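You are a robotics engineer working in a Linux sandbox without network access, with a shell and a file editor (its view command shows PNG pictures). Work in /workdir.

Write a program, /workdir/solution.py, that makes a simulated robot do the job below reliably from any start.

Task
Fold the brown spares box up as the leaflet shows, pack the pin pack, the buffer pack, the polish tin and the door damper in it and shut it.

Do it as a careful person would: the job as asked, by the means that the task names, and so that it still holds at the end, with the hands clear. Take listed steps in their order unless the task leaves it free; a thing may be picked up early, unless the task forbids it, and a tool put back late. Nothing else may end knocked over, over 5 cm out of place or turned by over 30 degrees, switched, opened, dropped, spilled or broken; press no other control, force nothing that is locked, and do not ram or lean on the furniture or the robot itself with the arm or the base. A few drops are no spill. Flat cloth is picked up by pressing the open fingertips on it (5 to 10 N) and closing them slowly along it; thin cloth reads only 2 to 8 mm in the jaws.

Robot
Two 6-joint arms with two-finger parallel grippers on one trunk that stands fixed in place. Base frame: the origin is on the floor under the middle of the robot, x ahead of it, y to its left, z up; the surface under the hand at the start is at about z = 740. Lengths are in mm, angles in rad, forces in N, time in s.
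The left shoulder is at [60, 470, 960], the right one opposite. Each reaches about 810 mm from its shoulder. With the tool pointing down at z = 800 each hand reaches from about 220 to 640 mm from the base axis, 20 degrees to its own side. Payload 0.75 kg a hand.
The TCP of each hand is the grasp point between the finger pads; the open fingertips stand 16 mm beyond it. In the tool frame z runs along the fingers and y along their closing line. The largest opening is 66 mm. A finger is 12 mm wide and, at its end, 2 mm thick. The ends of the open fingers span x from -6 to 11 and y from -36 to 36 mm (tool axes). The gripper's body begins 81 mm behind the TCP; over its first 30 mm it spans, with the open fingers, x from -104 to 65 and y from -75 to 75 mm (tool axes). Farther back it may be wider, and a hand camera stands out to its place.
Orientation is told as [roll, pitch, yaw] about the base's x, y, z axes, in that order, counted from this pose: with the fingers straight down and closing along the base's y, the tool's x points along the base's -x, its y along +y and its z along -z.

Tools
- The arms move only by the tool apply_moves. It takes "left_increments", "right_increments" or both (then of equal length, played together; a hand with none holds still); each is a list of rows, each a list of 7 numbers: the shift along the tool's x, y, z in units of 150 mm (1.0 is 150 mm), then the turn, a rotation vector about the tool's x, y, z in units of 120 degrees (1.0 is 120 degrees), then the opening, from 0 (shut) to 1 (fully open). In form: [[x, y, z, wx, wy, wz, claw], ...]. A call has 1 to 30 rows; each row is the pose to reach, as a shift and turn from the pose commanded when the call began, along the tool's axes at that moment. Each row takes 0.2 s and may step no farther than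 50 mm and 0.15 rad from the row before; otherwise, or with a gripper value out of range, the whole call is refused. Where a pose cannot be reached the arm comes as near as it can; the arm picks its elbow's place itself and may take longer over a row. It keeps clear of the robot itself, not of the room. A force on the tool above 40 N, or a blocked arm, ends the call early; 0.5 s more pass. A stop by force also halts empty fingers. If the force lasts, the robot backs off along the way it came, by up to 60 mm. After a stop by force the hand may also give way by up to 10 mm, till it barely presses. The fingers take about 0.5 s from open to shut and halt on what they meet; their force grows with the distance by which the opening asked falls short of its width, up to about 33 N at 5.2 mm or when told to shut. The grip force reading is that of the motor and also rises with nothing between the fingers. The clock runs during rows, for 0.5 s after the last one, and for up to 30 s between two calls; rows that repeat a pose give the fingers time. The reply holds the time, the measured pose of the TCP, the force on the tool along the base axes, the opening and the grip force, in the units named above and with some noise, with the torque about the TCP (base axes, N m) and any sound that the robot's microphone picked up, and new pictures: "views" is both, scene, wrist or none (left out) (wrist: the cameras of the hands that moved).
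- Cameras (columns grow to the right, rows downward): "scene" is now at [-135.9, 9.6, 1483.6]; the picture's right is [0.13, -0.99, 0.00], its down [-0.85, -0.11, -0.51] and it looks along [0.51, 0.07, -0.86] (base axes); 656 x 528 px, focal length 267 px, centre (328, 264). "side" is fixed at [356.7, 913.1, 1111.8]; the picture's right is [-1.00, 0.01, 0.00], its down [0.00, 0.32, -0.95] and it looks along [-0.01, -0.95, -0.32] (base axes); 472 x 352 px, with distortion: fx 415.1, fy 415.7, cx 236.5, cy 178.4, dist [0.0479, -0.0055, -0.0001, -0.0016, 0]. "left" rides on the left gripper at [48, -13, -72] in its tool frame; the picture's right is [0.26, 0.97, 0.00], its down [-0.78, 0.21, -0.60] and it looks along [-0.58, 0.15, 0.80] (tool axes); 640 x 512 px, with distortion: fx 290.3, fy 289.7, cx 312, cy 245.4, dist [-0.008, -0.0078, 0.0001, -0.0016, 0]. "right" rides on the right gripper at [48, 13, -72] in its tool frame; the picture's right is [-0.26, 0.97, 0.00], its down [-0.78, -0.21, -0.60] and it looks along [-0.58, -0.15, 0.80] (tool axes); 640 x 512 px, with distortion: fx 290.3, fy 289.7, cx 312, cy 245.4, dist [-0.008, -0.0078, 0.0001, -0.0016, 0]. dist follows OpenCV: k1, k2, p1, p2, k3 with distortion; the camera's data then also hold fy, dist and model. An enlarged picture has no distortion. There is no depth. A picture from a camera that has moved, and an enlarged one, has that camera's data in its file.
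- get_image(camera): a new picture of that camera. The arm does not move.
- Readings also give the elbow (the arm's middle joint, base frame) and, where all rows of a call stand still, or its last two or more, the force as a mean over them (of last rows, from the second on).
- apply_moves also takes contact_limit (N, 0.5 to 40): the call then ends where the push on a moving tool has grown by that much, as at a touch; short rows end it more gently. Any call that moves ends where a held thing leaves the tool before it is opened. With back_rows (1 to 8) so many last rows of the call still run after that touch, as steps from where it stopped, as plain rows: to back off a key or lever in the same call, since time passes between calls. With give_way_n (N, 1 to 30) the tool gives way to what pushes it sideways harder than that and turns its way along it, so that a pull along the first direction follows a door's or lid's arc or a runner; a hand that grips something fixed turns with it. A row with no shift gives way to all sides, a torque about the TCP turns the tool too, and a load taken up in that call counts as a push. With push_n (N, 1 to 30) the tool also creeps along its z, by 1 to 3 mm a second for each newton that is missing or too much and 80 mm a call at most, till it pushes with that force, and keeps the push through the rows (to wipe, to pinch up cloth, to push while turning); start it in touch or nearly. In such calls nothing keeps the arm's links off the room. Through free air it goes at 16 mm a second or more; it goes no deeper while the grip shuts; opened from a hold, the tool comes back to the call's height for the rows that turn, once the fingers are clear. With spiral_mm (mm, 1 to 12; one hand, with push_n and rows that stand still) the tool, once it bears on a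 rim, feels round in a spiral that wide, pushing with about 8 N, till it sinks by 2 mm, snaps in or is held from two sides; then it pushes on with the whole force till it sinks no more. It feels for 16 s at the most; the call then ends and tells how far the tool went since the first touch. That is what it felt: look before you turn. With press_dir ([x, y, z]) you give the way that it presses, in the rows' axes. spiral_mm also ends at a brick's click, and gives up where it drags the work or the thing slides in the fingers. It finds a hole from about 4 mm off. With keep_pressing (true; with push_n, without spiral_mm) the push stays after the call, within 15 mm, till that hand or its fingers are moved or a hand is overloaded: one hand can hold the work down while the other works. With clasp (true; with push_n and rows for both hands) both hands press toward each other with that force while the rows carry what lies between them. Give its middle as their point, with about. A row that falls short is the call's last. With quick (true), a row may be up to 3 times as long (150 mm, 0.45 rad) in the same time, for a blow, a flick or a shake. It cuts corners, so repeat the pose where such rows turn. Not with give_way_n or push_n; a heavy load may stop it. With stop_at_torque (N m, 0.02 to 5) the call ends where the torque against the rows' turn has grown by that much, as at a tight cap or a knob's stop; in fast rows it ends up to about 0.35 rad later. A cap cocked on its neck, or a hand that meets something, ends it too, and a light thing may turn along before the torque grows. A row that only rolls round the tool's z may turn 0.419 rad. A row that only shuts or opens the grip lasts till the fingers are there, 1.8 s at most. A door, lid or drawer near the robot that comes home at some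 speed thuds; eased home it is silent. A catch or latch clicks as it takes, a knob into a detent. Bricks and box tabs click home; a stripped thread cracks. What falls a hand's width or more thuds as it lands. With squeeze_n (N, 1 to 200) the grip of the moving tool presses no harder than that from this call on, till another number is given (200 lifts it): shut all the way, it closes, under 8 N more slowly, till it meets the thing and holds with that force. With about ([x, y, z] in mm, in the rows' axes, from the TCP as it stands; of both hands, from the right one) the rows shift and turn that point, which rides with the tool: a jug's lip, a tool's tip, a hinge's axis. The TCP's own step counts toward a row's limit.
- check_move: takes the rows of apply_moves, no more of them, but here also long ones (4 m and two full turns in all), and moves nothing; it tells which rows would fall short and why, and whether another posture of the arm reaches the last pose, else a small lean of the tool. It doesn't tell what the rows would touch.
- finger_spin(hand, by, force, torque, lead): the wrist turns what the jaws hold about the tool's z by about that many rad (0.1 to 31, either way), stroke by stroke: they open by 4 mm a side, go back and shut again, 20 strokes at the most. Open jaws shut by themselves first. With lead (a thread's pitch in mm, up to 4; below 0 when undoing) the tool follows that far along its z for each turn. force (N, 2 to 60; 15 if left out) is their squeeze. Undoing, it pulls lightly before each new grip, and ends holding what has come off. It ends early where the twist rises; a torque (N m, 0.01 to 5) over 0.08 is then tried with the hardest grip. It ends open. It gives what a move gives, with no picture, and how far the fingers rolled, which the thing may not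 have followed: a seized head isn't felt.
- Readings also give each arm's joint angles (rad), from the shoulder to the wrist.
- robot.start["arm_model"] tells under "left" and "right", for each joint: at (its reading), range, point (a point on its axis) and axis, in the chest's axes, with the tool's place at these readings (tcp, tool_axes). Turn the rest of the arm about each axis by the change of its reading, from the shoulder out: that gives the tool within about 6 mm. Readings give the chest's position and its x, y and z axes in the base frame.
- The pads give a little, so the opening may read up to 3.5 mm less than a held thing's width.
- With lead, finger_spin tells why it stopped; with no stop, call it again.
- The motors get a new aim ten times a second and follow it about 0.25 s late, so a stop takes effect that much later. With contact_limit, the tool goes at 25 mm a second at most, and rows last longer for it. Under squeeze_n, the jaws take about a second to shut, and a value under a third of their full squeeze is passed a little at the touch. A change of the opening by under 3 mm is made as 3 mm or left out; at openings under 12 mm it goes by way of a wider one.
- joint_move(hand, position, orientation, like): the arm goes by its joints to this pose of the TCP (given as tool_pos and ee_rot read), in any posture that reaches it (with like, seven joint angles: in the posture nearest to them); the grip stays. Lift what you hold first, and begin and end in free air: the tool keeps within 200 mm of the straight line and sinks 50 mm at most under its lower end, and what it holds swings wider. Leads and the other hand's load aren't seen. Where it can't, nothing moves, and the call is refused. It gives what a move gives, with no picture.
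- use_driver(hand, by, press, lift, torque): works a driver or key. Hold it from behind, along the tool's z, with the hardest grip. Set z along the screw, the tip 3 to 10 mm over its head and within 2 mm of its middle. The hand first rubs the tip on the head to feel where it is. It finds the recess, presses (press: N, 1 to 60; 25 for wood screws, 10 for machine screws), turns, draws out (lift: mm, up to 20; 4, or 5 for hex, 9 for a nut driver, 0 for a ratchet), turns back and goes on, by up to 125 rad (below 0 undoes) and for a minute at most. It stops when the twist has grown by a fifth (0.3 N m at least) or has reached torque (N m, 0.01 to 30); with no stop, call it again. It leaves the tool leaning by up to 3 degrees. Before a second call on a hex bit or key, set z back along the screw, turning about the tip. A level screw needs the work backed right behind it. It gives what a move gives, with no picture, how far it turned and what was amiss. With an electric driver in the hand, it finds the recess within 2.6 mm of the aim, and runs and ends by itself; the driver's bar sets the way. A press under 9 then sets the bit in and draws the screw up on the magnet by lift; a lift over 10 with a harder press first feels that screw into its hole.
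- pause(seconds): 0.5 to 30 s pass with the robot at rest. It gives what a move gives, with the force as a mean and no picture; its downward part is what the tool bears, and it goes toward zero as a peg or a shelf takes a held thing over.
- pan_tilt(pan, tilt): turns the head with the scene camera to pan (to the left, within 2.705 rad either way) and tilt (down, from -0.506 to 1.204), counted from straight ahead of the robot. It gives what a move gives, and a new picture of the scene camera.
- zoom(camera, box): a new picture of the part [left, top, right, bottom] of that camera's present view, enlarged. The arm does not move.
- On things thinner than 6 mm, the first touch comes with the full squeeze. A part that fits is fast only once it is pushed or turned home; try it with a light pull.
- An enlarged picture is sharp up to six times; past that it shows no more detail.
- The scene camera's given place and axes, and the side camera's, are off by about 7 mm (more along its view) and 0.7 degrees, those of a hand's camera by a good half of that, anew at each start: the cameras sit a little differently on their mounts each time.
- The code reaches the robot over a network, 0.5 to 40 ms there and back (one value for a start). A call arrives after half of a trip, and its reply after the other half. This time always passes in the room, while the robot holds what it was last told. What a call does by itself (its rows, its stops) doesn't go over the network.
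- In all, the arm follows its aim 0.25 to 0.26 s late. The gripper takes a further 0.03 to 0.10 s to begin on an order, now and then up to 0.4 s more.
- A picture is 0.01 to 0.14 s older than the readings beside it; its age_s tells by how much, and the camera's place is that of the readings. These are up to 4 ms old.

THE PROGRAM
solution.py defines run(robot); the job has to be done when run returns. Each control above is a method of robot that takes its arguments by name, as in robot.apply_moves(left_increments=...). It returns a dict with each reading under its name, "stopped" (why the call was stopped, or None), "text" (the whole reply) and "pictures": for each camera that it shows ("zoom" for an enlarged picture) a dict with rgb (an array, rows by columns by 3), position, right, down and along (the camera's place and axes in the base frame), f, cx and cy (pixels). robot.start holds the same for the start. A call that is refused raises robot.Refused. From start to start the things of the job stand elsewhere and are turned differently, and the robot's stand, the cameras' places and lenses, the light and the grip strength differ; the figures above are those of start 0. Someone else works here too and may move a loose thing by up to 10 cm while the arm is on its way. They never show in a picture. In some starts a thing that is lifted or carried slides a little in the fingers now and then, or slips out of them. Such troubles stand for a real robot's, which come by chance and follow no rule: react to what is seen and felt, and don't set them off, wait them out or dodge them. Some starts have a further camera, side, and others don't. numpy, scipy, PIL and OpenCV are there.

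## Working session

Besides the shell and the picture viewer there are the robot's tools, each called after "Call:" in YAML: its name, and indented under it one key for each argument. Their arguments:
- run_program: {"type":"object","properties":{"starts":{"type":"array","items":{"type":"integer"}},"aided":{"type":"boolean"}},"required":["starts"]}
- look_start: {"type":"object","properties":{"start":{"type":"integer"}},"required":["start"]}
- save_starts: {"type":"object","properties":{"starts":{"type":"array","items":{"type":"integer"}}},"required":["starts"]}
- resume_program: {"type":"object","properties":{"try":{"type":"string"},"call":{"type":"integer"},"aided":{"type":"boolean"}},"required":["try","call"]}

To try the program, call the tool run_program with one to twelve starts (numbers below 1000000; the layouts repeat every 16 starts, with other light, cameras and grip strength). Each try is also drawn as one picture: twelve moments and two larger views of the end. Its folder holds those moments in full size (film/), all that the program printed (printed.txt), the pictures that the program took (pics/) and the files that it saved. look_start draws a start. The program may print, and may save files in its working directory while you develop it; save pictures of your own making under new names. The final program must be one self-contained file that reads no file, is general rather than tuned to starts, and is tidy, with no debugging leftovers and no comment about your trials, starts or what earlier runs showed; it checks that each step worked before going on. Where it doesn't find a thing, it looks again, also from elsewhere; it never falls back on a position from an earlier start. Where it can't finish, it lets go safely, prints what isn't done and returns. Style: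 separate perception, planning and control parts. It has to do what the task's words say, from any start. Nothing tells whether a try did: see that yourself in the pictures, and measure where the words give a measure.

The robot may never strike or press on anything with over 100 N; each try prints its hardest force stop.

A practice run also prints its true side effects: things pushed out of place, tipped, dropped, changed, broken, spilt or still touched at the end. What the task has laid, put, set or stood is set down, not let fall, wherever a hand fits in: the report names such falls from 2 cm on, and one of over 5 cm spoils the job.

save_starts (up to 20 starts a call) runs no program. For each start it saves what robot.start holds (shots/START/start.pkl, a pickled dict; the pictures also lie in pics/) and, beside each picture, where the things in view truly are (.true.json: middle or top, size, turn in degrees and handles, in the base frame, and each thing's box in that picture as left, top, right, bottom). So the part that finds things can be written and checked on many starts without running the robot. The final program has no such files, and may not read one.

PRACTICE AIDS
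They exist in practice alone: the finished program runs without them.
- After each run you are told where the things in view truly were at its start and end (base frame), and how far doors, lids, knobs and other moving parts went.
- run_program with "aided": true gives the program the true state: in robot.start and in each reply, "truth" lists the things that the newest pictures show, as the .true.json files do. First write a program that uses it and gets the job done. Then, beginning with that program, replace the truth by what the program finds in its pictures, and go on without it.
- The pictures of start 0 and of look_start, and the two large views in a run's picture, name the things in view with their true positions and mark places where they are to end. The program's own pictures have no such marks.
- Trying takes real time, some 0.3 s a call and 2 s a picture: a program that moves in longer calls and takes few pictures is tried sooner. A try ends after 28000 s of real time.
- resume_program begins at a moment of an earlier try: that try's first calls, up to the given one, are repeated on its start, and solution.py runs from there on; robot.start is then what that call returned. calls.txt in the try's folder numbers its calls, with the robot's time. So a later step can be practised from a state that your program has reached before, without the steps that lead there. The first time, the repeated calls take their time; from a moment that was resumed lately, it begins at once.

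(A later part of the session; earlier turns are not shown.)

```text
truly, at the start (base frame, mm): brown spares box middle [315.0, -128.0, 741.0], turned -149.0 degrees; pin pack middle [407.0, 131.0, 750.0], turned -168.0 degrees; brown spares box inside top [316.0, -130.0, 743.0], turned -149.0 degrees; buffer pack middle [566.0, 53.0, 749.0], turned -7.0 degrees; polish tin middle [222.0, 198.0, 749.0], turned -74.0 degrees; door damper middle [309.0, 122.0, 748.0], turned -154.0 degrees; brown spares box front wall middle [259.0, -36.0, 741.0], turned to -0.0 degrees (shut 90.0, open 0.0); brown spares box wall top middle [244.0, -12.0, 741.0], turned to -0.0 degrees (shut 90.0, open 0.0); brown spares box right side middle [210.0, -191.0, 741.0], turned to 0.0 degrees (shut 90.0, open 0.0); brown spares box inner wall middle [230.0, 13.0, 741.0], turned to -0.0 degrees (shut 90.0, open 0.0); brown spares box right front ear middle [155.0, -99.0, 741.0], turned to -0.0 degrees (shut 90.0, open 0.0); brown spares box left side middle [419.0, -65.0, 741.0], turned to 0.0 degrees (shut 90.0, open 0.0); brown spares box left front ear middle [364.0, 27.0, 741.0], turned to -0.0 degrees (shut 90.0, open 0.0); brown spares box back wall middle [370.0, -220.0, 741.0], turned to -0.0 degrees (shut 90.0, open 0.0); brown spares box right back ear middle [266.0, -283.0, 741.0], turned to 0.0 degrees (shut 90.0, open 0.0); brown spares box left back ear middle [475.0, -156.0, 741.0], turned to 0.0 degrees (shut 90.0, open 0.0)
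truly, at the end (base frame, mm): brown spares box middle [386.0, 48.0, 741.0], turned -179.0 degrees; pin pack middle [422.0, 68.0, 753.0], turned 92.0 degrees; brown spares box inside top [386.0, 47.0, 743.0], turned -179.0 degrees; buffer pack middle [350.0, 68.0, 752.0], turned -88.0 degrees; polish tin middle [428.0, 0.0, 752.0], turned 19.0 degrees; door damper middle [347.0, 9.0, 751.0], turned -180.0 degrees; brown spares box wall top middle [385.0, 127.0, 793.0], turned to 82.7 degrees (shut 90.0, open 0.0); brown spares box front wall middle [385.0, 130.0, 767.0], turned to 89.5 degrees (shut 90.0, open 0.0); brown spares box inner wall middle [385.0, 123.0, 768.0], turned to 96.5 degrees (shut 90.0, open 0.0); brown spares box lid flap middle [385.0, 119.0, 766.0], turned to 85.5 degrees (shut 90.0, open 0.0); brown spares box left front ear middle [452.0, 128.0, 767.0], turned to 89.6 degrees (shut 90.0, open 0.0); leaflet middle [665.0, -223.0, 873.0], turned -77.0 degrees
truly, parts that move: brown spares box front wall turns from 90 (shut) to 0 (open) degrees: -0 at the start, -0 to 90.5 on the way, 89.5 at the end; brown spares box wall top turns from 90 (shut) to 0 (open) degrees: -0 at the start, -0.1 to 98.2 on the way, 82.7 at the end; brown spares box right side turns from 90 (shut) to 0 (open) degrees: 0 at the start, 0 to 157.5 on the way, 90 at the end; brown spares box inner wall turns from 90 (shut) to 0 (open) degrees: -0 at the start, -1.6 to 109.1 on the way, 96.5 at the end; brown spares box right front ear turns from 90 (shut) to 0 (open) degrees: -0 at the start, -67.3 to 146.6 on the way, 89.6 at the end; brown spares box left side turns from 90 (shut) to 0 (open) degrees: 0 at the start, 0 to 154.7 on the way, 89.9 at the end; brown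 spares box left front ear turns from 90 (shut) to 0 (open) degrees: -0 at the start, -57.8 to 146.7 on the way, 89.6 at the end; brown spares box back wall turns from 90 (shut) to 0 (open) degrees: -0 at the start, -0.3 to 90.5 on the way, 87.7 at the end
   #121 inspect door damper [253.3 123.8 748.5] L [0.9 0.4 0. ] T [0. 0. 1.] flat | truth None None None
   #121 TROUBLE the fingers missed the door damper @ carry:1580 take_hold:1598
END call 899 t 1497

start 237: the program ran to its end; ended at 1322 s after 790 calls; force stops 0; side effects: none; picture: runs/108_start237/film.png
truly, at the start (base frame, mm): brown spares box middle [437.0, -202.0, 741.0], turned -163.0 degrees; pin pack middle [584.0, 97.0, 750.0], turned -29.0 degrees; brown spares box inside top [437.0, -204.0, 743.0], turned -163.0 degrees; buffer pack middle [325.0, 53.0, 749.0], turned -166.0 degrees; polish tin middle [408.0, 277.0, 749.0], turned 101.0 degrees; door damper middle [499.0, 204.0, 748.0], turned -148.0 degrees; brown spares box right front ear middle [289.0, -134.0, 741.0], turned to -0.0 degrees (shut 90.0, open 0.0); brown spares box front wall middle [406.0, -99.0, 741.0], turned to -0.0 degrees (shut 90.0, open 0.0); brown spares box wall top middle [398.0, -71.0, 741.0], turned to -0.0 degrees (shut 90.0, open 0.0); brown spares box inner wall middle [390.0, -44.0, 741.0], turned to -0.0 degrees (shut 90.0, open 0.0); brown spares box right side middle [320.0, -237.0, 741.0], turned to 0.0 degrees (shut 90.0, open 0.0); brown spares box left front ear middle [523.0, -64.0, 741.0], turned to -0.0 degrees (shut 90.0, open 0.0); brown spares box right back ear middle [350.0, -339.0, 741.0], turned to 0.0 degrees (shut 90.0, open 0.0); brown spares box left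 side middle [554.0, -167.0, 741.0], turned to 0.0 degrees (shut 90.0, open 0.0); brown spares box back wall middle [467.0, -305.0, 741.0], turned to -0.0 degrees (shut 90.0, open 0.0); brown spares box left back ear middle [584.0, -270.0, 741.0], turned to 0.0 degrees (shut 90.0, open 0.0)
truly, at the end (base frame, mm): brown spares box middle [388.0, 51.0, 741.0], turned -180.0 degrees; pin pack middle [427.0, 72.0, 753.0], turned -90.0 degrees; brown spares box inside top [388.0, 49.0, 743.0], turned -180.0 degrees; buffer pack middle [351.0, 70.0, 752.0], turned 90.0 degrees; polish tin middle [427.0, 8.0, 752.0], turned 41.0 degrees; door damper middle [350.0, 13.0, 751.0], turned 179.0 degrees; brown spares box wall top middle [387.0, 129.0, 793.0], turned to 83.2 degrees (shut 90.0, open 0.0); brown spares box front wall middle [387.0, 132.0, 767.0], turned to 89.5 degrees (shut 90.0, open 0.0); brown spares box right front ear middle [320.0, 128.0, 767.0], turned to 89.6 degrees (shut 90.0, open 0.0); brown spares box inner wall middle [387.0, 125.0, 768.0], turned to 95.9 degrees (shut 90.0, open 0.0); brown spares box lid flap middle [387.0, 121.0, 766.0], turned to 85.6 degrees (shut 90.0, open 0.0); brown spares box left front ear middle [454.0, 129.0, 767.0], turned to 89.6 degrees (shut 90.0, open 0.0)
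truly, parts that move: brown spares box right front ear turns from 90 (shut) to 0 (open) degrees: -0 at the start, -71.7 to 145.1 on the way, 89.6 at the end; brown spares box front wall turns from 90 (shut) to 0 (open) degrees: -0 at the start, -0.1 to 90.6 on the way, 89.5 at the end; brown spares box wall top turns from 90 (shut) to 0 (open) degrees: -0 at the start, -0.1 to 98.1 on the way, 83.2 at the end; brown spares box inner wall turns from 90 (shut) to 0 (open) degrees: -0 at the start, -1.5 to 109.5 on the way, 95.9 at the end; brown spares box right side turns from 90 (shut) to 0 (open) degrees: 0 at the start, 0 to 158.8 on the way, 90 at the end; brown spares box left front ear turns from 90 (shut) to 0 (open) degrees: -0 at the start, -71.8 to 146.9 on the way, 89.6 at the end; brown spares box right back ear turns from 90 (shut) to 0 (open) degrees: 0 at the start, -71.7 to 159.1 on the way, 89.8 at the end; brown spares box left side turns from 90 (shut) to 0 (open) degrees: 0 at the start, 0 to 158.9 on the way, 90 at the end
END call 790 t 1322

start 238: the program ran to its end; ended at 1313 s after 788 calls; force stops 0; side effects: none; picture: runs/108_start238/film.png
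truly, at the start (base frame, mm): brown spares box middle [274.0, -219.0, 741.0], turned 171.0 degrees; pin pack middle [258.0, 187.0, 750.0], turned 56.0 degrees; brown spares box inside top [273.0, -221.0, 743.0], turned 171.0 degrees; buffer pack middle [333.0, 53.0, 749.0], turned 57.0 degrees; polish tin middle [379.0, 201.0, 749.0], turned -129.0 degrees; door damper middle [465.0, 9.0, 748.0], turned 137.0 degrees; brown spares box inner wall middle [299.0, -57.0, 741.0], turned to -0.0 degrees (shut 90.0, open 0.0); brown spares box wall top middle [295.0, -85.0, 741.0], turned to -0.0 degrees (shut 90.0, open 0.0); brown spares box front wall middle [290.0, -113.0, 741.0], turned to -0.0 degrees (shut 90.0, open 0.0); brown spares box left side middle [394.0, -239.0, 741.0], turned to 0.0 degrees (shut 90.0, open 0.0); brown spares box left front ear middle [411.0, -132.0, 741.0], turned to -0.0 degrees (shut 90.0, open 0.0); brown spares box back wall middle [257.0, -325.0, 741.0], turned to -0.0 degrees (shut 90.0, open 0.0); brown spares box left back ear middle [377.0, -344.0, 741.0], turned to 0.0 degrees (shut 90.0, open 0.0); brown spares box lid middle [241.0, -426.0, 741.0], turned to 0.0 degrees (shut 90.0, open 0.0); brown spares box left lid wing middle [350.0, -447.0, 741.0], turned to 0.0 degrees (shut 90.0, open 0.0)
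truly, at the end (base frame, mm): brown spares box middle [384.0, 54.0, 741.0], turned 179.0 degrees; pin pack middle [423.0, 77.0, 753.0], turned 89.0 degrees; brown spares box inside top [384.0, 53.0, 743.0], turned 179.0 degrees; buffer pack middle [348.0, 82.0, 752.0], turned 90.0 degrees; polish tin middle [422.0, 15.0, 752.0], turned -174.0 degrees; door damper middle [340.0, 19.0, 751.0], turned 179.0 degrees; brown spares box wall top middle [384.0, 133.0, 793.0], turned to 80.4 degrees (shut 90.0, open 0.0); brown spares box front wall middle [384.0, 136.0, 767.0], turned to 89.5 degrees (shut 90.0, open 0.0); brown spares box inner wall middle [384.0, 129.0, 769.0], turned to 98.7 degrees (shut 90.0, open 0.0); brown spares box lid flap middle [384.0, 125.0, 766.0], turned to 85.6 degrees (shut 90.0, open 0.0); brown spares box left front ear middle [452.0, 132.0, 767.0], turned to 89.6 degrees (shut 90.0, open 0.0)
truly, parts that move: brown spares box inner wall turns from 90 (shut) to 0 (open) degrees: -0 at the start, -1.5 to 109.2 on the way, 98.7 at the end; brown spares box wall top turns from 90 (shut) to 0 (open) degrees: -0 at the start, -0.1 to 98.3 on the way, 80.4 at the end; brown spares box front wall turns from 90 (shut) to 0 (open) degrees: -0 at the start, -0 to 90.5 on the way, 89.5 at the end; brown spares box left side turns from 90 (shut) to 0 (open) degrees: 0 at the start, 0 to 158.3 on the way, 90 at the end; brown spares box left front ear turns from 90 (shut) to 0 (open) degrees: -0 at the start, -69.7 to 146.7 on the way, 89.6 at the end; brown spares box back wall turns from 90 (shut) to 0 (open) degrees: -0 at the start, -0.2 to 90.7 on the way, 87.7 at the end; brown spares box left back ear turns from 90 (shut) to 0 (open) degrees: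 0 at the start, -69.7 to 154.7 on the way, 89.5 at the end; brown spares box lid turns from 90 (shut) to 0 (open) degrees: 0 at the start, -0.1 to 94.2 on the way, 94.2 at the end
END call 788 t 1313
```

```bash
cd /workdir; sed -n '/^STEP 3/,$p' runs/108_start232/log.txt | cut -c1-150; for d in runs/108_start2*; do echo -n "$d: "; sed -n '/^STEP 3/,/^STEP 4/p' $d/log.txt | grep -E "click|see|stopped|TROUBLE" | cut -c1-14 | tr -s ' ' | tr '\n' ';'; echo; done; grep -h "heard" runs/10[38]_start2*/log.txt | sed 's/.*heard/heard/' | sort | uniq -c; sed -n '/def hold_base/,/def bend_wall_top/p' src/e_job.py
```

```text
STEP 3 roll the front wall in call 374 t 633
   #408 see (397,-62,181) FW 38 top 11 ns 92 nbe 93 fs 87 ffe 94 fbe 93
   mark 409
   #436 heard: click, click
   #438 stopped in row 1 (right hand): the force on the tool passed its limit at 40 N (the readings are from after the stop); the commanded pose is no
   #438 TROUBLE stopped in row 1 (right hand): the force on the tool passed its limit at 40 N (the reading @ roll_front_wall:1819 _crease:2219
   #443 see (402,-59,181) FW 89 top 86 IW 94 ns 92 nbe 93 fs 87 ffe 94 fbe 93
   mark 444
   #481 see (404,-57,180) FW 89 top 86 IW 94 ns 92 nbe 93 fs 87 ffe 94 fbe 93
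   mark 482
   #522 see (407,-55,180) FW 89 top 90 IW 93 ns 92 nbe 93 fs 87 ffe 94 fbe 93
   mark 523
   #561 see (414,-54,180) FW 89 top 84 IW 99 ns 92 nbe 93 fs 87 ffe 94 fbe 93
FAILED 3 stopped in row 1 (right hand): the force on the tool passed its limit at 40 N (the readings are from after the stop); the commanded pose is n
runs/108_start224:  #319 see (4; #345 heard:; #356 see (4;
runs/108_start225:  #552 see (4; #576 heard:; #592 see (4;
runs/108_start226:  #321 see (4; #346 heard:; #358 see (4;
runs/108_start227:  #376 see (4; #403 heard:; #414 see (4;
runs/108_start228:  #331 see (3; #356 heard:; #368 see (4;
runs/108_start229:  #326 see (4; #365 heard:; #369 see (4;
runs/108_start230:  #370 see (3; #399 heard:; #412 see (3;
runs/108_start232:  #408 see (3; #436 heard:; #438 stoppe; #438 TROUBL; #443 see (4; #481 see (4; #522 see (4; #561 see (4;FAILED 3 stopp;
runs/108_start233:  #370 see (3; #406 heard:; #410 see (3;
runs/108_start236:  #485 see (3; #522 heard:; #527 see (3;
runs/108_start237:  #390 see (3; #417 heard:; #434 see (3;
runs/108_start238:  #396 see (3; #436 heard:; #440 see (3;
     23 heard: click, click
    def hold_base(self):
        """Presses the base down with the right hand; tells the section across the front wall's hinge."""
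        box = self.bring("walls")
        point = box.at(0, 52, CARD / 2)
        self.press(self.right, point, stance(self.right, [point], -box.V, 42), 18)
        return Section(box.at(0, -81.5), -box.V, Y)

    def raise_front_wall(self):
        hands, arm, holder, cut = self.hands, self.left, self.right, self.hold_base()
        self.raise_panel(arm, holder, cut, self.angle("front wall"), 107, 12, (14, 10))
        hands.move({arm: [cut.aim(8, 91, 12, push=(-4, 0))]}, step=5, rest=5)
        hands.move({arm: [cut.aim(100, 85, 12)], holder: self.lean_on(holder, ZERO)})

    def roll_front_wall(self):
        hands, arm, cut, clicks = self.hands, self.left, self.hold_base(), self.hands.clicks
        rolled = self.angle("wall top") + self.angle("inner wall")
        if rolled > 50 and self.angle("front wall") + rolled > 130:
            self.straddle_front_wall(cut)
            way = [cut.aim(*aim) for aim in REROLL]
        else:
            self.bend_wall_top(cut)
            way = [cut.aim(*aim, finger=-1) for aim in ROLL]
        try:
            self.roll_inner_wall(way)
            self.pinch_inner_wall(cut)
            self.ease_tabs_in()
        finally:
            hands.relax(arm)
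            hands.move({arm: [Aim(w=OPEN)]}, rest=2)
            hands.move({arm: [Aim(arm.aim.p + Z * 10)]}, squeeze_n=FULL_GRIP)
        hands.rise(arm)
        self.seat_tabs(clicks)

    def bend_wall_top(self, cut):
```

```bash
cd /workdir && ls && grep -n "clicks\|LOCKED\|def roll_front_wall\|def seat_tabs\|def fold_front\|def ease_tabs_in" src/*.py
```

```text
dev
pics
runs
shots
solution.py
src
src_071
src_076
src_080
src_081
src_102
src_107
start0
state
src/a_model.py:167:        return LOCKED.items() <= self.angles.items()
src/a_model.py:170:        return not (self.locked and name in LOCKED)
src/a_model.py:224:LOCKED = {"front wall": 90, "wall top": 85, "inner wall": 95, "near side": 89, "far side": 89,
src/c_control.py:177:        self.clicks = 0
src/c_control.py:183:        self.clicks += sum(line.count("click") for line in reply["text"].splitlines() if "heard" in line)
src/e_job.py:482:    def fold_front(self):
src/e_job.py:500:    def roll_front_wall(self):
src/e_job.py:501:        hands, arm, cut, clicks = self.hands, self.left, self.hold_base(), self.hands.clicks
src/e_job.py:518:        self.seat_tabs(clicks)
src/e_job.py:564:    def ease_tabs_in(self):
src/e_job.py:566:        hands, arm, clicks = self.hands, self.left, self.hands.clicks
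src/e_job.py:568:            if hands.clicks == clicks:
src/e_job.py:572:    def seat_tabs(self, clicks):
src/e_job.py:579:        if hands.clicks == clicks:
src/e_job.py:581:        if hands.clicks > clicks:
src/e_job.py:582:            self.box = box.folded(LOCKED)
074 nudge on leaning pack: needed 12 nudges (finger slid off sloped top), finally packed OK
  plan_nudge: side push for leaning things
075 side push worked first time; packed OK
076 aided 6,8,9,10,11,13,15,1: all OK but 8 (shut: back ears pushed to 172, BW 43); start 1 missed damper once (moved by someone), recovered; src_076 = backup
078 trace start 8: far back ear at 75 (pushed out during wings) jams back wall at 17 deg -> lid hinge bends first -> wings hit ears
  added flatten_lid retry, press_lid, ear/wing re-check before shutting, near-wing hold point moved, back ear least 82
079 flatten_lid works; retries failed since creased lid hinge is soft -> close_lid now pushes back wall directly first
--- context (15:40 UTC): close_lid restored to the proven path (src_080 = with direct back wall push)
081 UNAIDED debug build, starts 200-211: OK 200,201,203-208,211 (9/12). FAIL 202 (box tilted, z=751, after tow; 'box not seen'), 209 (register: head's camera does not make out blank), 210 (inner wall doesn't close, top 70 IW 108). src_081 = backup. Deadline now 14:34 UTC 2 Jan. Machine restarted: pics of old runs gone
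```

```bash
cd /workdir && sed -n 1,330p src/e_job.py
```

```text
# ---------------------------------------------------------------- the job

FULL_GRIP, LIGHT_GRIP = 200, 10
# The outer finger's way while it drags a panel up by its edge: d and z in panel lengths, and the share of its push.
LIFT = ((1, 0, 1), (0.95, 0.25, 0.9), (0.83, 0.5, 0.8), (0.62, 0.68, 0.6), (0.35, 0.8, 0.45))
# The inner finger's way while it sets the front wall upright, bends its top over and rolls the inner wall in:
# d, z, the lean, the opening and the push.
UPRIGHT = ((36, 80, 23, 50, (-3, 2)), (2, 94, 23, 60, (-4, 0)))
BEND = ((-16, 95, 23, 60, (-5, -2)), (-30, 87, 26, 58, (-4, -3)))
ROLL = ((-41, 73, 33, 54, (-2, -3)), (-45, 61, 22, 54, (-1, -6)), (-45, 50, 14, 52, (0, -8)),
        (-41, 38, 9, 48, (2, -8)), (-35, 27, 5, 42, (4, -6)), (-28, 17, 2, 36, (4, -4)), (-24, 6, 0, 32, (4, 0)))
# The outer finger's way while it keeps a wall upright that was partly rolled before.
REROLL = ((4, 40, 25, 44, (-2, -2)), (3, 34, 10, 40, (-1, -3)), (3, 26, 0, 39, (0, -3)), (3, 18, 0, 36, (0, -3)),
          (3, 12, 0, 30, (0, -3)), (3, 8, 0, 22, (0, -3)))
# The squeeze, the outward pull and the lift with which the inner wall is pinched, as far as need be.
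PINCH = ((15, 0, 0), (22, 0, 2), (FULL_GRIP, 0, 3), (FULL_GRIP, 8, 3), (FULL_GRIP, 14, 4))
# The lid's angle, and v and z of the finger that keeps the flap in, while the flap passes the front wall.
TUCK = ((66, -63, 86), (70, -63, 77), (74, -63, 69), (78, -65, 62), (81, -69, 60))
LID_HINGES = {"back wall": 92, "lid": 100}, {"flap": 100}


class Job:
    """The steps of the job, and what is known of the table."""

    def __init__(self, robot):
        self.robot = robot
        self.hands = Hands(robot)
        self.left, self.right = self.hands.both
        self.sight = Sight(self.hands)
        self.box = self.room = None
        self.things, self.fallen = {}, set()

    def steps(self):
        return [("find the blank and the things", self.survey),
                ("fold the sides up", self.fold_sides),
                ("fold the ears in", self.fold_ears),
                ("roll the front wall in", self.fold_front),
                ("fold the back wall up", self.fold_back),
                ("pack the things", self.pack),
                ("fold the flap and the wings in", self.fold_lid),
                ("shut the lid", self.shut)]

    def persist(self, done, action, *changed, tries=3):
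        """Repeats an action until a new look shows that it has worked."""
        reason = "it did not work"
        for _ in range(tries):
            if done():
                return
            try:
                action()
            except Trouble as trouble:
                reason = str(trouble)
            self.look(*changed)
        if not done():
            raise Trouble(reason)

    def angle(self, name):
        return self.box.angles[name]

    # Moving about

    def travel(self, aims):
        floor = headroom(self.box) if self.box else lambda p: 0
        self.hands.move({arm: arm.route(*aim[:3], floor) for arm, aim in aims.items()}, step=45, swing=0.14)

    def withdraw(self):
        """Takes both hands out of the camera's way; one after the other, if they hinder each other."""
        hands = self.hands
        for arms in (hands.both, [self.right], [self.left], hands.both, [self.left], [self.right], hands.both):
            try:
                self.park(arms)
            except Trouble:
                continue
            if len(arms) == 2:
                return hands.resync()
        raise Trouble("the hands cannot be taken clear")

    def park(self, arms):
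        hands = self.hands
        hands.relax(*arms)
        holding = {arm: [Aim(w=min(OPEN, arm.width + 14))] for arm in arms if arm.claw < arm.width - 1.5}
        if holding:
            hands.move(holding, rest=2)
        if len(arms) == 1:
            hands.move({arm: [Aim(arm.aim.p + vec(0, 15 * arm.side, 15))] for arm in arms})
        hands.rise(*arms)
        self.travel({arm: Aim(vec(330, 470 * arm.side, TABLE + 260), DOWN) for arm in arms})

    def look(self, *changed):
        """Withdraws the hands and finds the box again; what lies in it has moved along."""
        self.withdraw()
        before, box = self.box, self.sight.follow(self.box, *changed)
        self.things |= {name: thing._replace(p=box.at(*before.local(thing.p)), yaw=thing.yaw + box.yaw - before.yaw)
                        for name, thing in self.things.items() if within_walls(before, thing.p)}
        self.box = box

    def view_from(self, arm, p, R, w=OPEN):
        self.travel({arm: Aim(p, R, w)})
        self.hands.move({arm: [Aim()]}, rest=1)
        return self.sight.from_hand(arm)

    def press(self, arm, point, R, force):
        """Holds the card down with the shut fingertips."""
        self.travel({arm: Aim(point + Z * 70, R, 0)})
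        self.sight.confirm(self.box)
        self.hands.move({arm: [Aim(point + Z * 12)]})
        self.touch_down({arm: point}, force)

    def touch_down(self, points, force):
        self.hands.settle(*points, within=2)
        self.hands.move({arm: [Aim(p), Aim(F=-4 * Z)] for arm, p in points.items()}, step=4, rest=2)
        for arm in points:
            self.hands.bear(arm, force)

    # Looking round

    def survey(self):
        self.withdraw()
        for pan, tilt in ((0, 0.95), (0, 0.95), (0.25, 1.05), (-0.25, 1.05)):
            try:
                return self.take_bearings(pan, tilt)
            except Trouble as trouble:
                reason = str(trouble)
                self.withdraw()
        raise Trouble(reason)

    def take_bearings(self, pan, tilt):
        """Uses the flat blank as a target that ties both arms and all cameras together."""
        sight = self.sight
        sight.turn_head(pan, tilt)
        before = sight.search(FLAT.placed(400, -60, 180))
        sight.register(before, before)
        views = []
        for arm in self.hands.both:
            for p, R in viewpoints(arm, before.at(0, 60)):
                self.travel({arm: Aim(p, R, OPEN)})
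                self.hands.move({arm: [Aim()]}, rest=1)
                reply = self.hands.take(self.robot.get_image(camera=arm.name))
                views.append((arm, arm.q, Picture(reply["pictures"][arm.name])))
            self.withdraw()
        sight.confirm(before)
        errors, blank = calibrate(views, before)
        sight.register(blank, before)
        for arm in self.hands.both:
            arm.errors = errors[arm.name]
            arm.rebase()
        self.box, self.room = blank, Room(sight.table(), blank)
        self.find(KINDS)

    def find(self, wanted=()):
        """Brings the things' places up to date, and searches with the hands for a wanted one that is hidden."""
        seen = find_things(self.sight.table(), self.room)
        if any(name not in seen for name in wanted):
            seen |= find_things(self.sight.close_up(self.box, ["base"], 70), self.room)
        for arm in self.hands.both:
            if all(name in seen for name in wanted):
                break
            for p, R in lookouts(arm, self.room):
                seen = find_things(self.view_from(arm, p, R), self.room, least_white=1.2) | seen
                if all(name in seen for name in wanted):
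                    break
            self.withdraw()
        self.things |= seen
        for name in wanted:
            if name not in self.things:
                raise Trouble(f"the {name} is not to be seen")
            if name not in seen:
                self.recover(name, self.things[name].p)

    def others(self, name):
        return [thing for other, thing in self.things.items() if other != name]

    def obstacles(self, name):
        """The shapes of the other things and of the walls."""
        walls = ("near side", "far side", "front wall", "inner wall") if self.box.locked else ()
        return [other.footprint() for other in self.others(name)] + [self.box.corners(wall) for wall in walls]

    def hemmed_in(self, name):
        thing = self.things[name]
        turns = range(0, 180, 15) if thing.round else [thing.yaw]
        return min(crowding(thing._replace(yaw=yaw), self.obstacles(name)) for yaw in turns) > 12

    def packed(self, name):
        return self.box.locked and name not in self.fallen and lies_inside(self.box, self.things[name])

    def loose(self):
        """The things that are not in the box."""
        return {name: thing for name, thing in self.things.items() if not within_walls(self.box, thing.p)}

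    # Moving the box and the things

    def bring(self, station):
        """Clears the way and brings the box to where the hands can do a step."""
        for _ in range(9):
            goal = station_goal(self.box, self.room, STATIONS[station])
            needed = needed_area(self.box, goal or self.box)
            if self.loose():
                self.find()
            in_the_way = [name for name, thing in self.loose().items()
                          if (needed & PLAN.cover([thing.footprint()])).any()]
            if not goal and not in_the_way:
                return self.box
            with suppress(Trouble):
                if in_the_way:
                    self.set_aside(min(in_the_way, key=self.hemmed_in), needed)
                elif self.box.locked:
                    self.tow(goal)
                else:
                    self.drag(goal)
            self.look()
        raise Trouble("the box could not be brought within reach")

    def drag(self, goal):
        """Slides the blank under the fingertips of both hands."""
        box, force = self.box, 9
        stage, spots = plan_drag(self.hands.both, self.room, box, goal)
        starts = {arm: box.at(*spot, CARD / 2) for arm, (spot, _) in spots.items()}
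        self.travel({arm: Aim(starts[arm] + Z * 70, R, 0) for arm, (_, R) in spots.items()})
        self.sight.confirm(box)
        self.hands.move({arm: [Aim(p + Z * 12)] for arm, p in starts.items()})
        self.touch_down(starts, force)
        count = int(max(norm(stage.at(*spot) - box.at(*spot)) for spot, _ in spots.values()) / 8) + 2
        paths = {}
        for arm, (spot, _) in spots.items():
            way = [between(box, stage, share).at(*spot) - box.at(*spot) for share in np.linspace(0, 1, count)]
            paths[arm] = [Aim(arm.aim.p + shift, F=force * (0.55 * unit(step + 1e-6 * X) - Z))
                          for shift, step in zip(way, np.gradient(way, axis=0))]
        self.hands.move(paths, step=10, rest=2)

    def tow(self, goal):
        """Slides the box by its front wall."""
        hands, arm, box = self.hands, self.left, self.box

        def axes(end, tilt):
            return frame(-Z - end.U * tan(tilt), -end.V)

        tilt = max(least_tilt(arm, [end.at(0, -78.2, z) for z in (32, 90)], lambda tilt: axes(end, tilt))
                   for end in (box, goal))
        self.travel({arm: Aim(box.at(0, -78.2, 90), axes(box, tilt), 30)})
        self.sight.confirm(box)
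        hands.settle(arm, within=2)
        hands.move({arm: [Aim(box.at(0, -78.2, 34))]})
        hands.settle(arm, within=2)
        if not 4 < hands.grip(arm, FULL_GRIP) < 14:
            raise Trouble("the fingers missed the front wall")
        hands.move({arm: [Aim(goal.at(0, -78.2, 34), axes(goal, tilt))]}, step=14)
        hands.move({arm: [Aim(w=44)]}, rest=2)

    def set_aside(self, name, needed):
        thing, others = self.things[name], self.others(name)
        for arm in self.hands.both:
            plan = plan_carry(arm, self.room, thing, self.obstacles(name),
                              list(places_aside(arm, self.room, thing, others, needed)), 60)
            if plan:
                return self.carry(arm, name, *plan)
        raise Trouble(f"the {name} is out of reach")

    def carry(self, arm, name, take, lay, place):
        """Takes a thing that lies flat and sets it down at a place."""
        hands, thing, others = self.hands, self.things[name], self.others(name)
        opening = min(OPEN, thing.kind.width + 24)
        picture = self.view_from(arm, arm.within_reach(thing.p + Z * 80, take), take, opening)
        seen = (find_again(picture, self.room, thing, others)
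                or find_again(self.sight.zoom([thing.p]), self.room, thing, others))
        if not seen:
            self.withdraw()
            self.find([name])
            if norm(self.things[name].p - thing.p) < 10:
                self.recover(name, thing.p)
            raise Trouble(f"the {name} has moved")
        take = turn(Z, seen.yaw - thing.yaw) @ take
        depth = Z * (GRIP_HEIGHT + max(0, abs(take[2, 1]) * opening / 2 - 4))
        try:
            self.take_hold(arm, name, seen.p + depth + Z * CARD * within_walls(self.box, seen.p), take)
            self.convey(arm, thing.kind, place.p + depth, lay, depth[2])
        except Trouble:
            self.fallen.add(name)
            self.recover(name, arm.pose()[0])
            raise
        hands.move({arm: [Aim(w=min(OPEN, arm.width + 10))]}, rest=3)
        self.things[name] = place
        self.fallen.discard(name)
        hands.rise(arm, height=TABLE + 85)

    def take_hold(self, arm, name, point, R):
        hands = self.hands
        hands.move({arm: [Aim(point + Z * 25, R)]})
        self.arrive(arm)
        hands.move({arm: [Aim(point)]}, step=10)
        self.arrive(arm)
        if abs(hands.grip(arm, LIGHT_GRIP) - KINDS[name].width) > 9:
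            raise Trouble(f"the fingers missed the {name}")

    def arrive(self, arm):
        if arm.pose()[0][2] > arm.aim.p[2] + 8:
            raise Trouble("something is in the way of the fingers")
        self.hands.settle(arm, within=1.5)

    def convey(self, arm, kind, goal, R, depth):
        """Carries what reaches so deep below the fingertips and rests it at the goal, or else wherever it is."""
        hands = self.hands
        try:
            hands.move({arm: carry_way(arm, self.box, kind, goal, R, depth)}, step=40, swing=0.14)
            hands.move({arm: [Aim(goal + Z * 8)]}, step=12)
            hands.settle(arm, within=1.5)
            hands.move({arm: [Aim(goal - Z * 1.5)]}, step=4, rest=1)
        except Trouble as trouble:
            if not isinstance(trouble, Slip):
                hands.move({arm: [Aim(vec(*arm.aim.p[:2], TABLE + depth))]}, step=8, contact_limit=12)
            raise

    def recover(self, name, near):
        """Finds a thing that has fallen near a point, and nudges it until it lies flat with room for the fingers."""
        for _ in range(6):
            self.look()
            self.find()
            tumbled = self.inspect(name, near)
            self.things[name] = tumbled.seen_from_above()
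            if tumbled.flat and not self.hemmed_in(name):
                return
            near = tumbled.p
            with suppress(Trouble):
                near = self.nudge(name, tumbled)
        raise Trouble(f"the {name} cannot be laid flat")

    def inspect(self, name, near):
        """How a thing lies, from the head and from several sides."""
        sight, kind, others = self.sight, KINDS[name], self.others(name)
```

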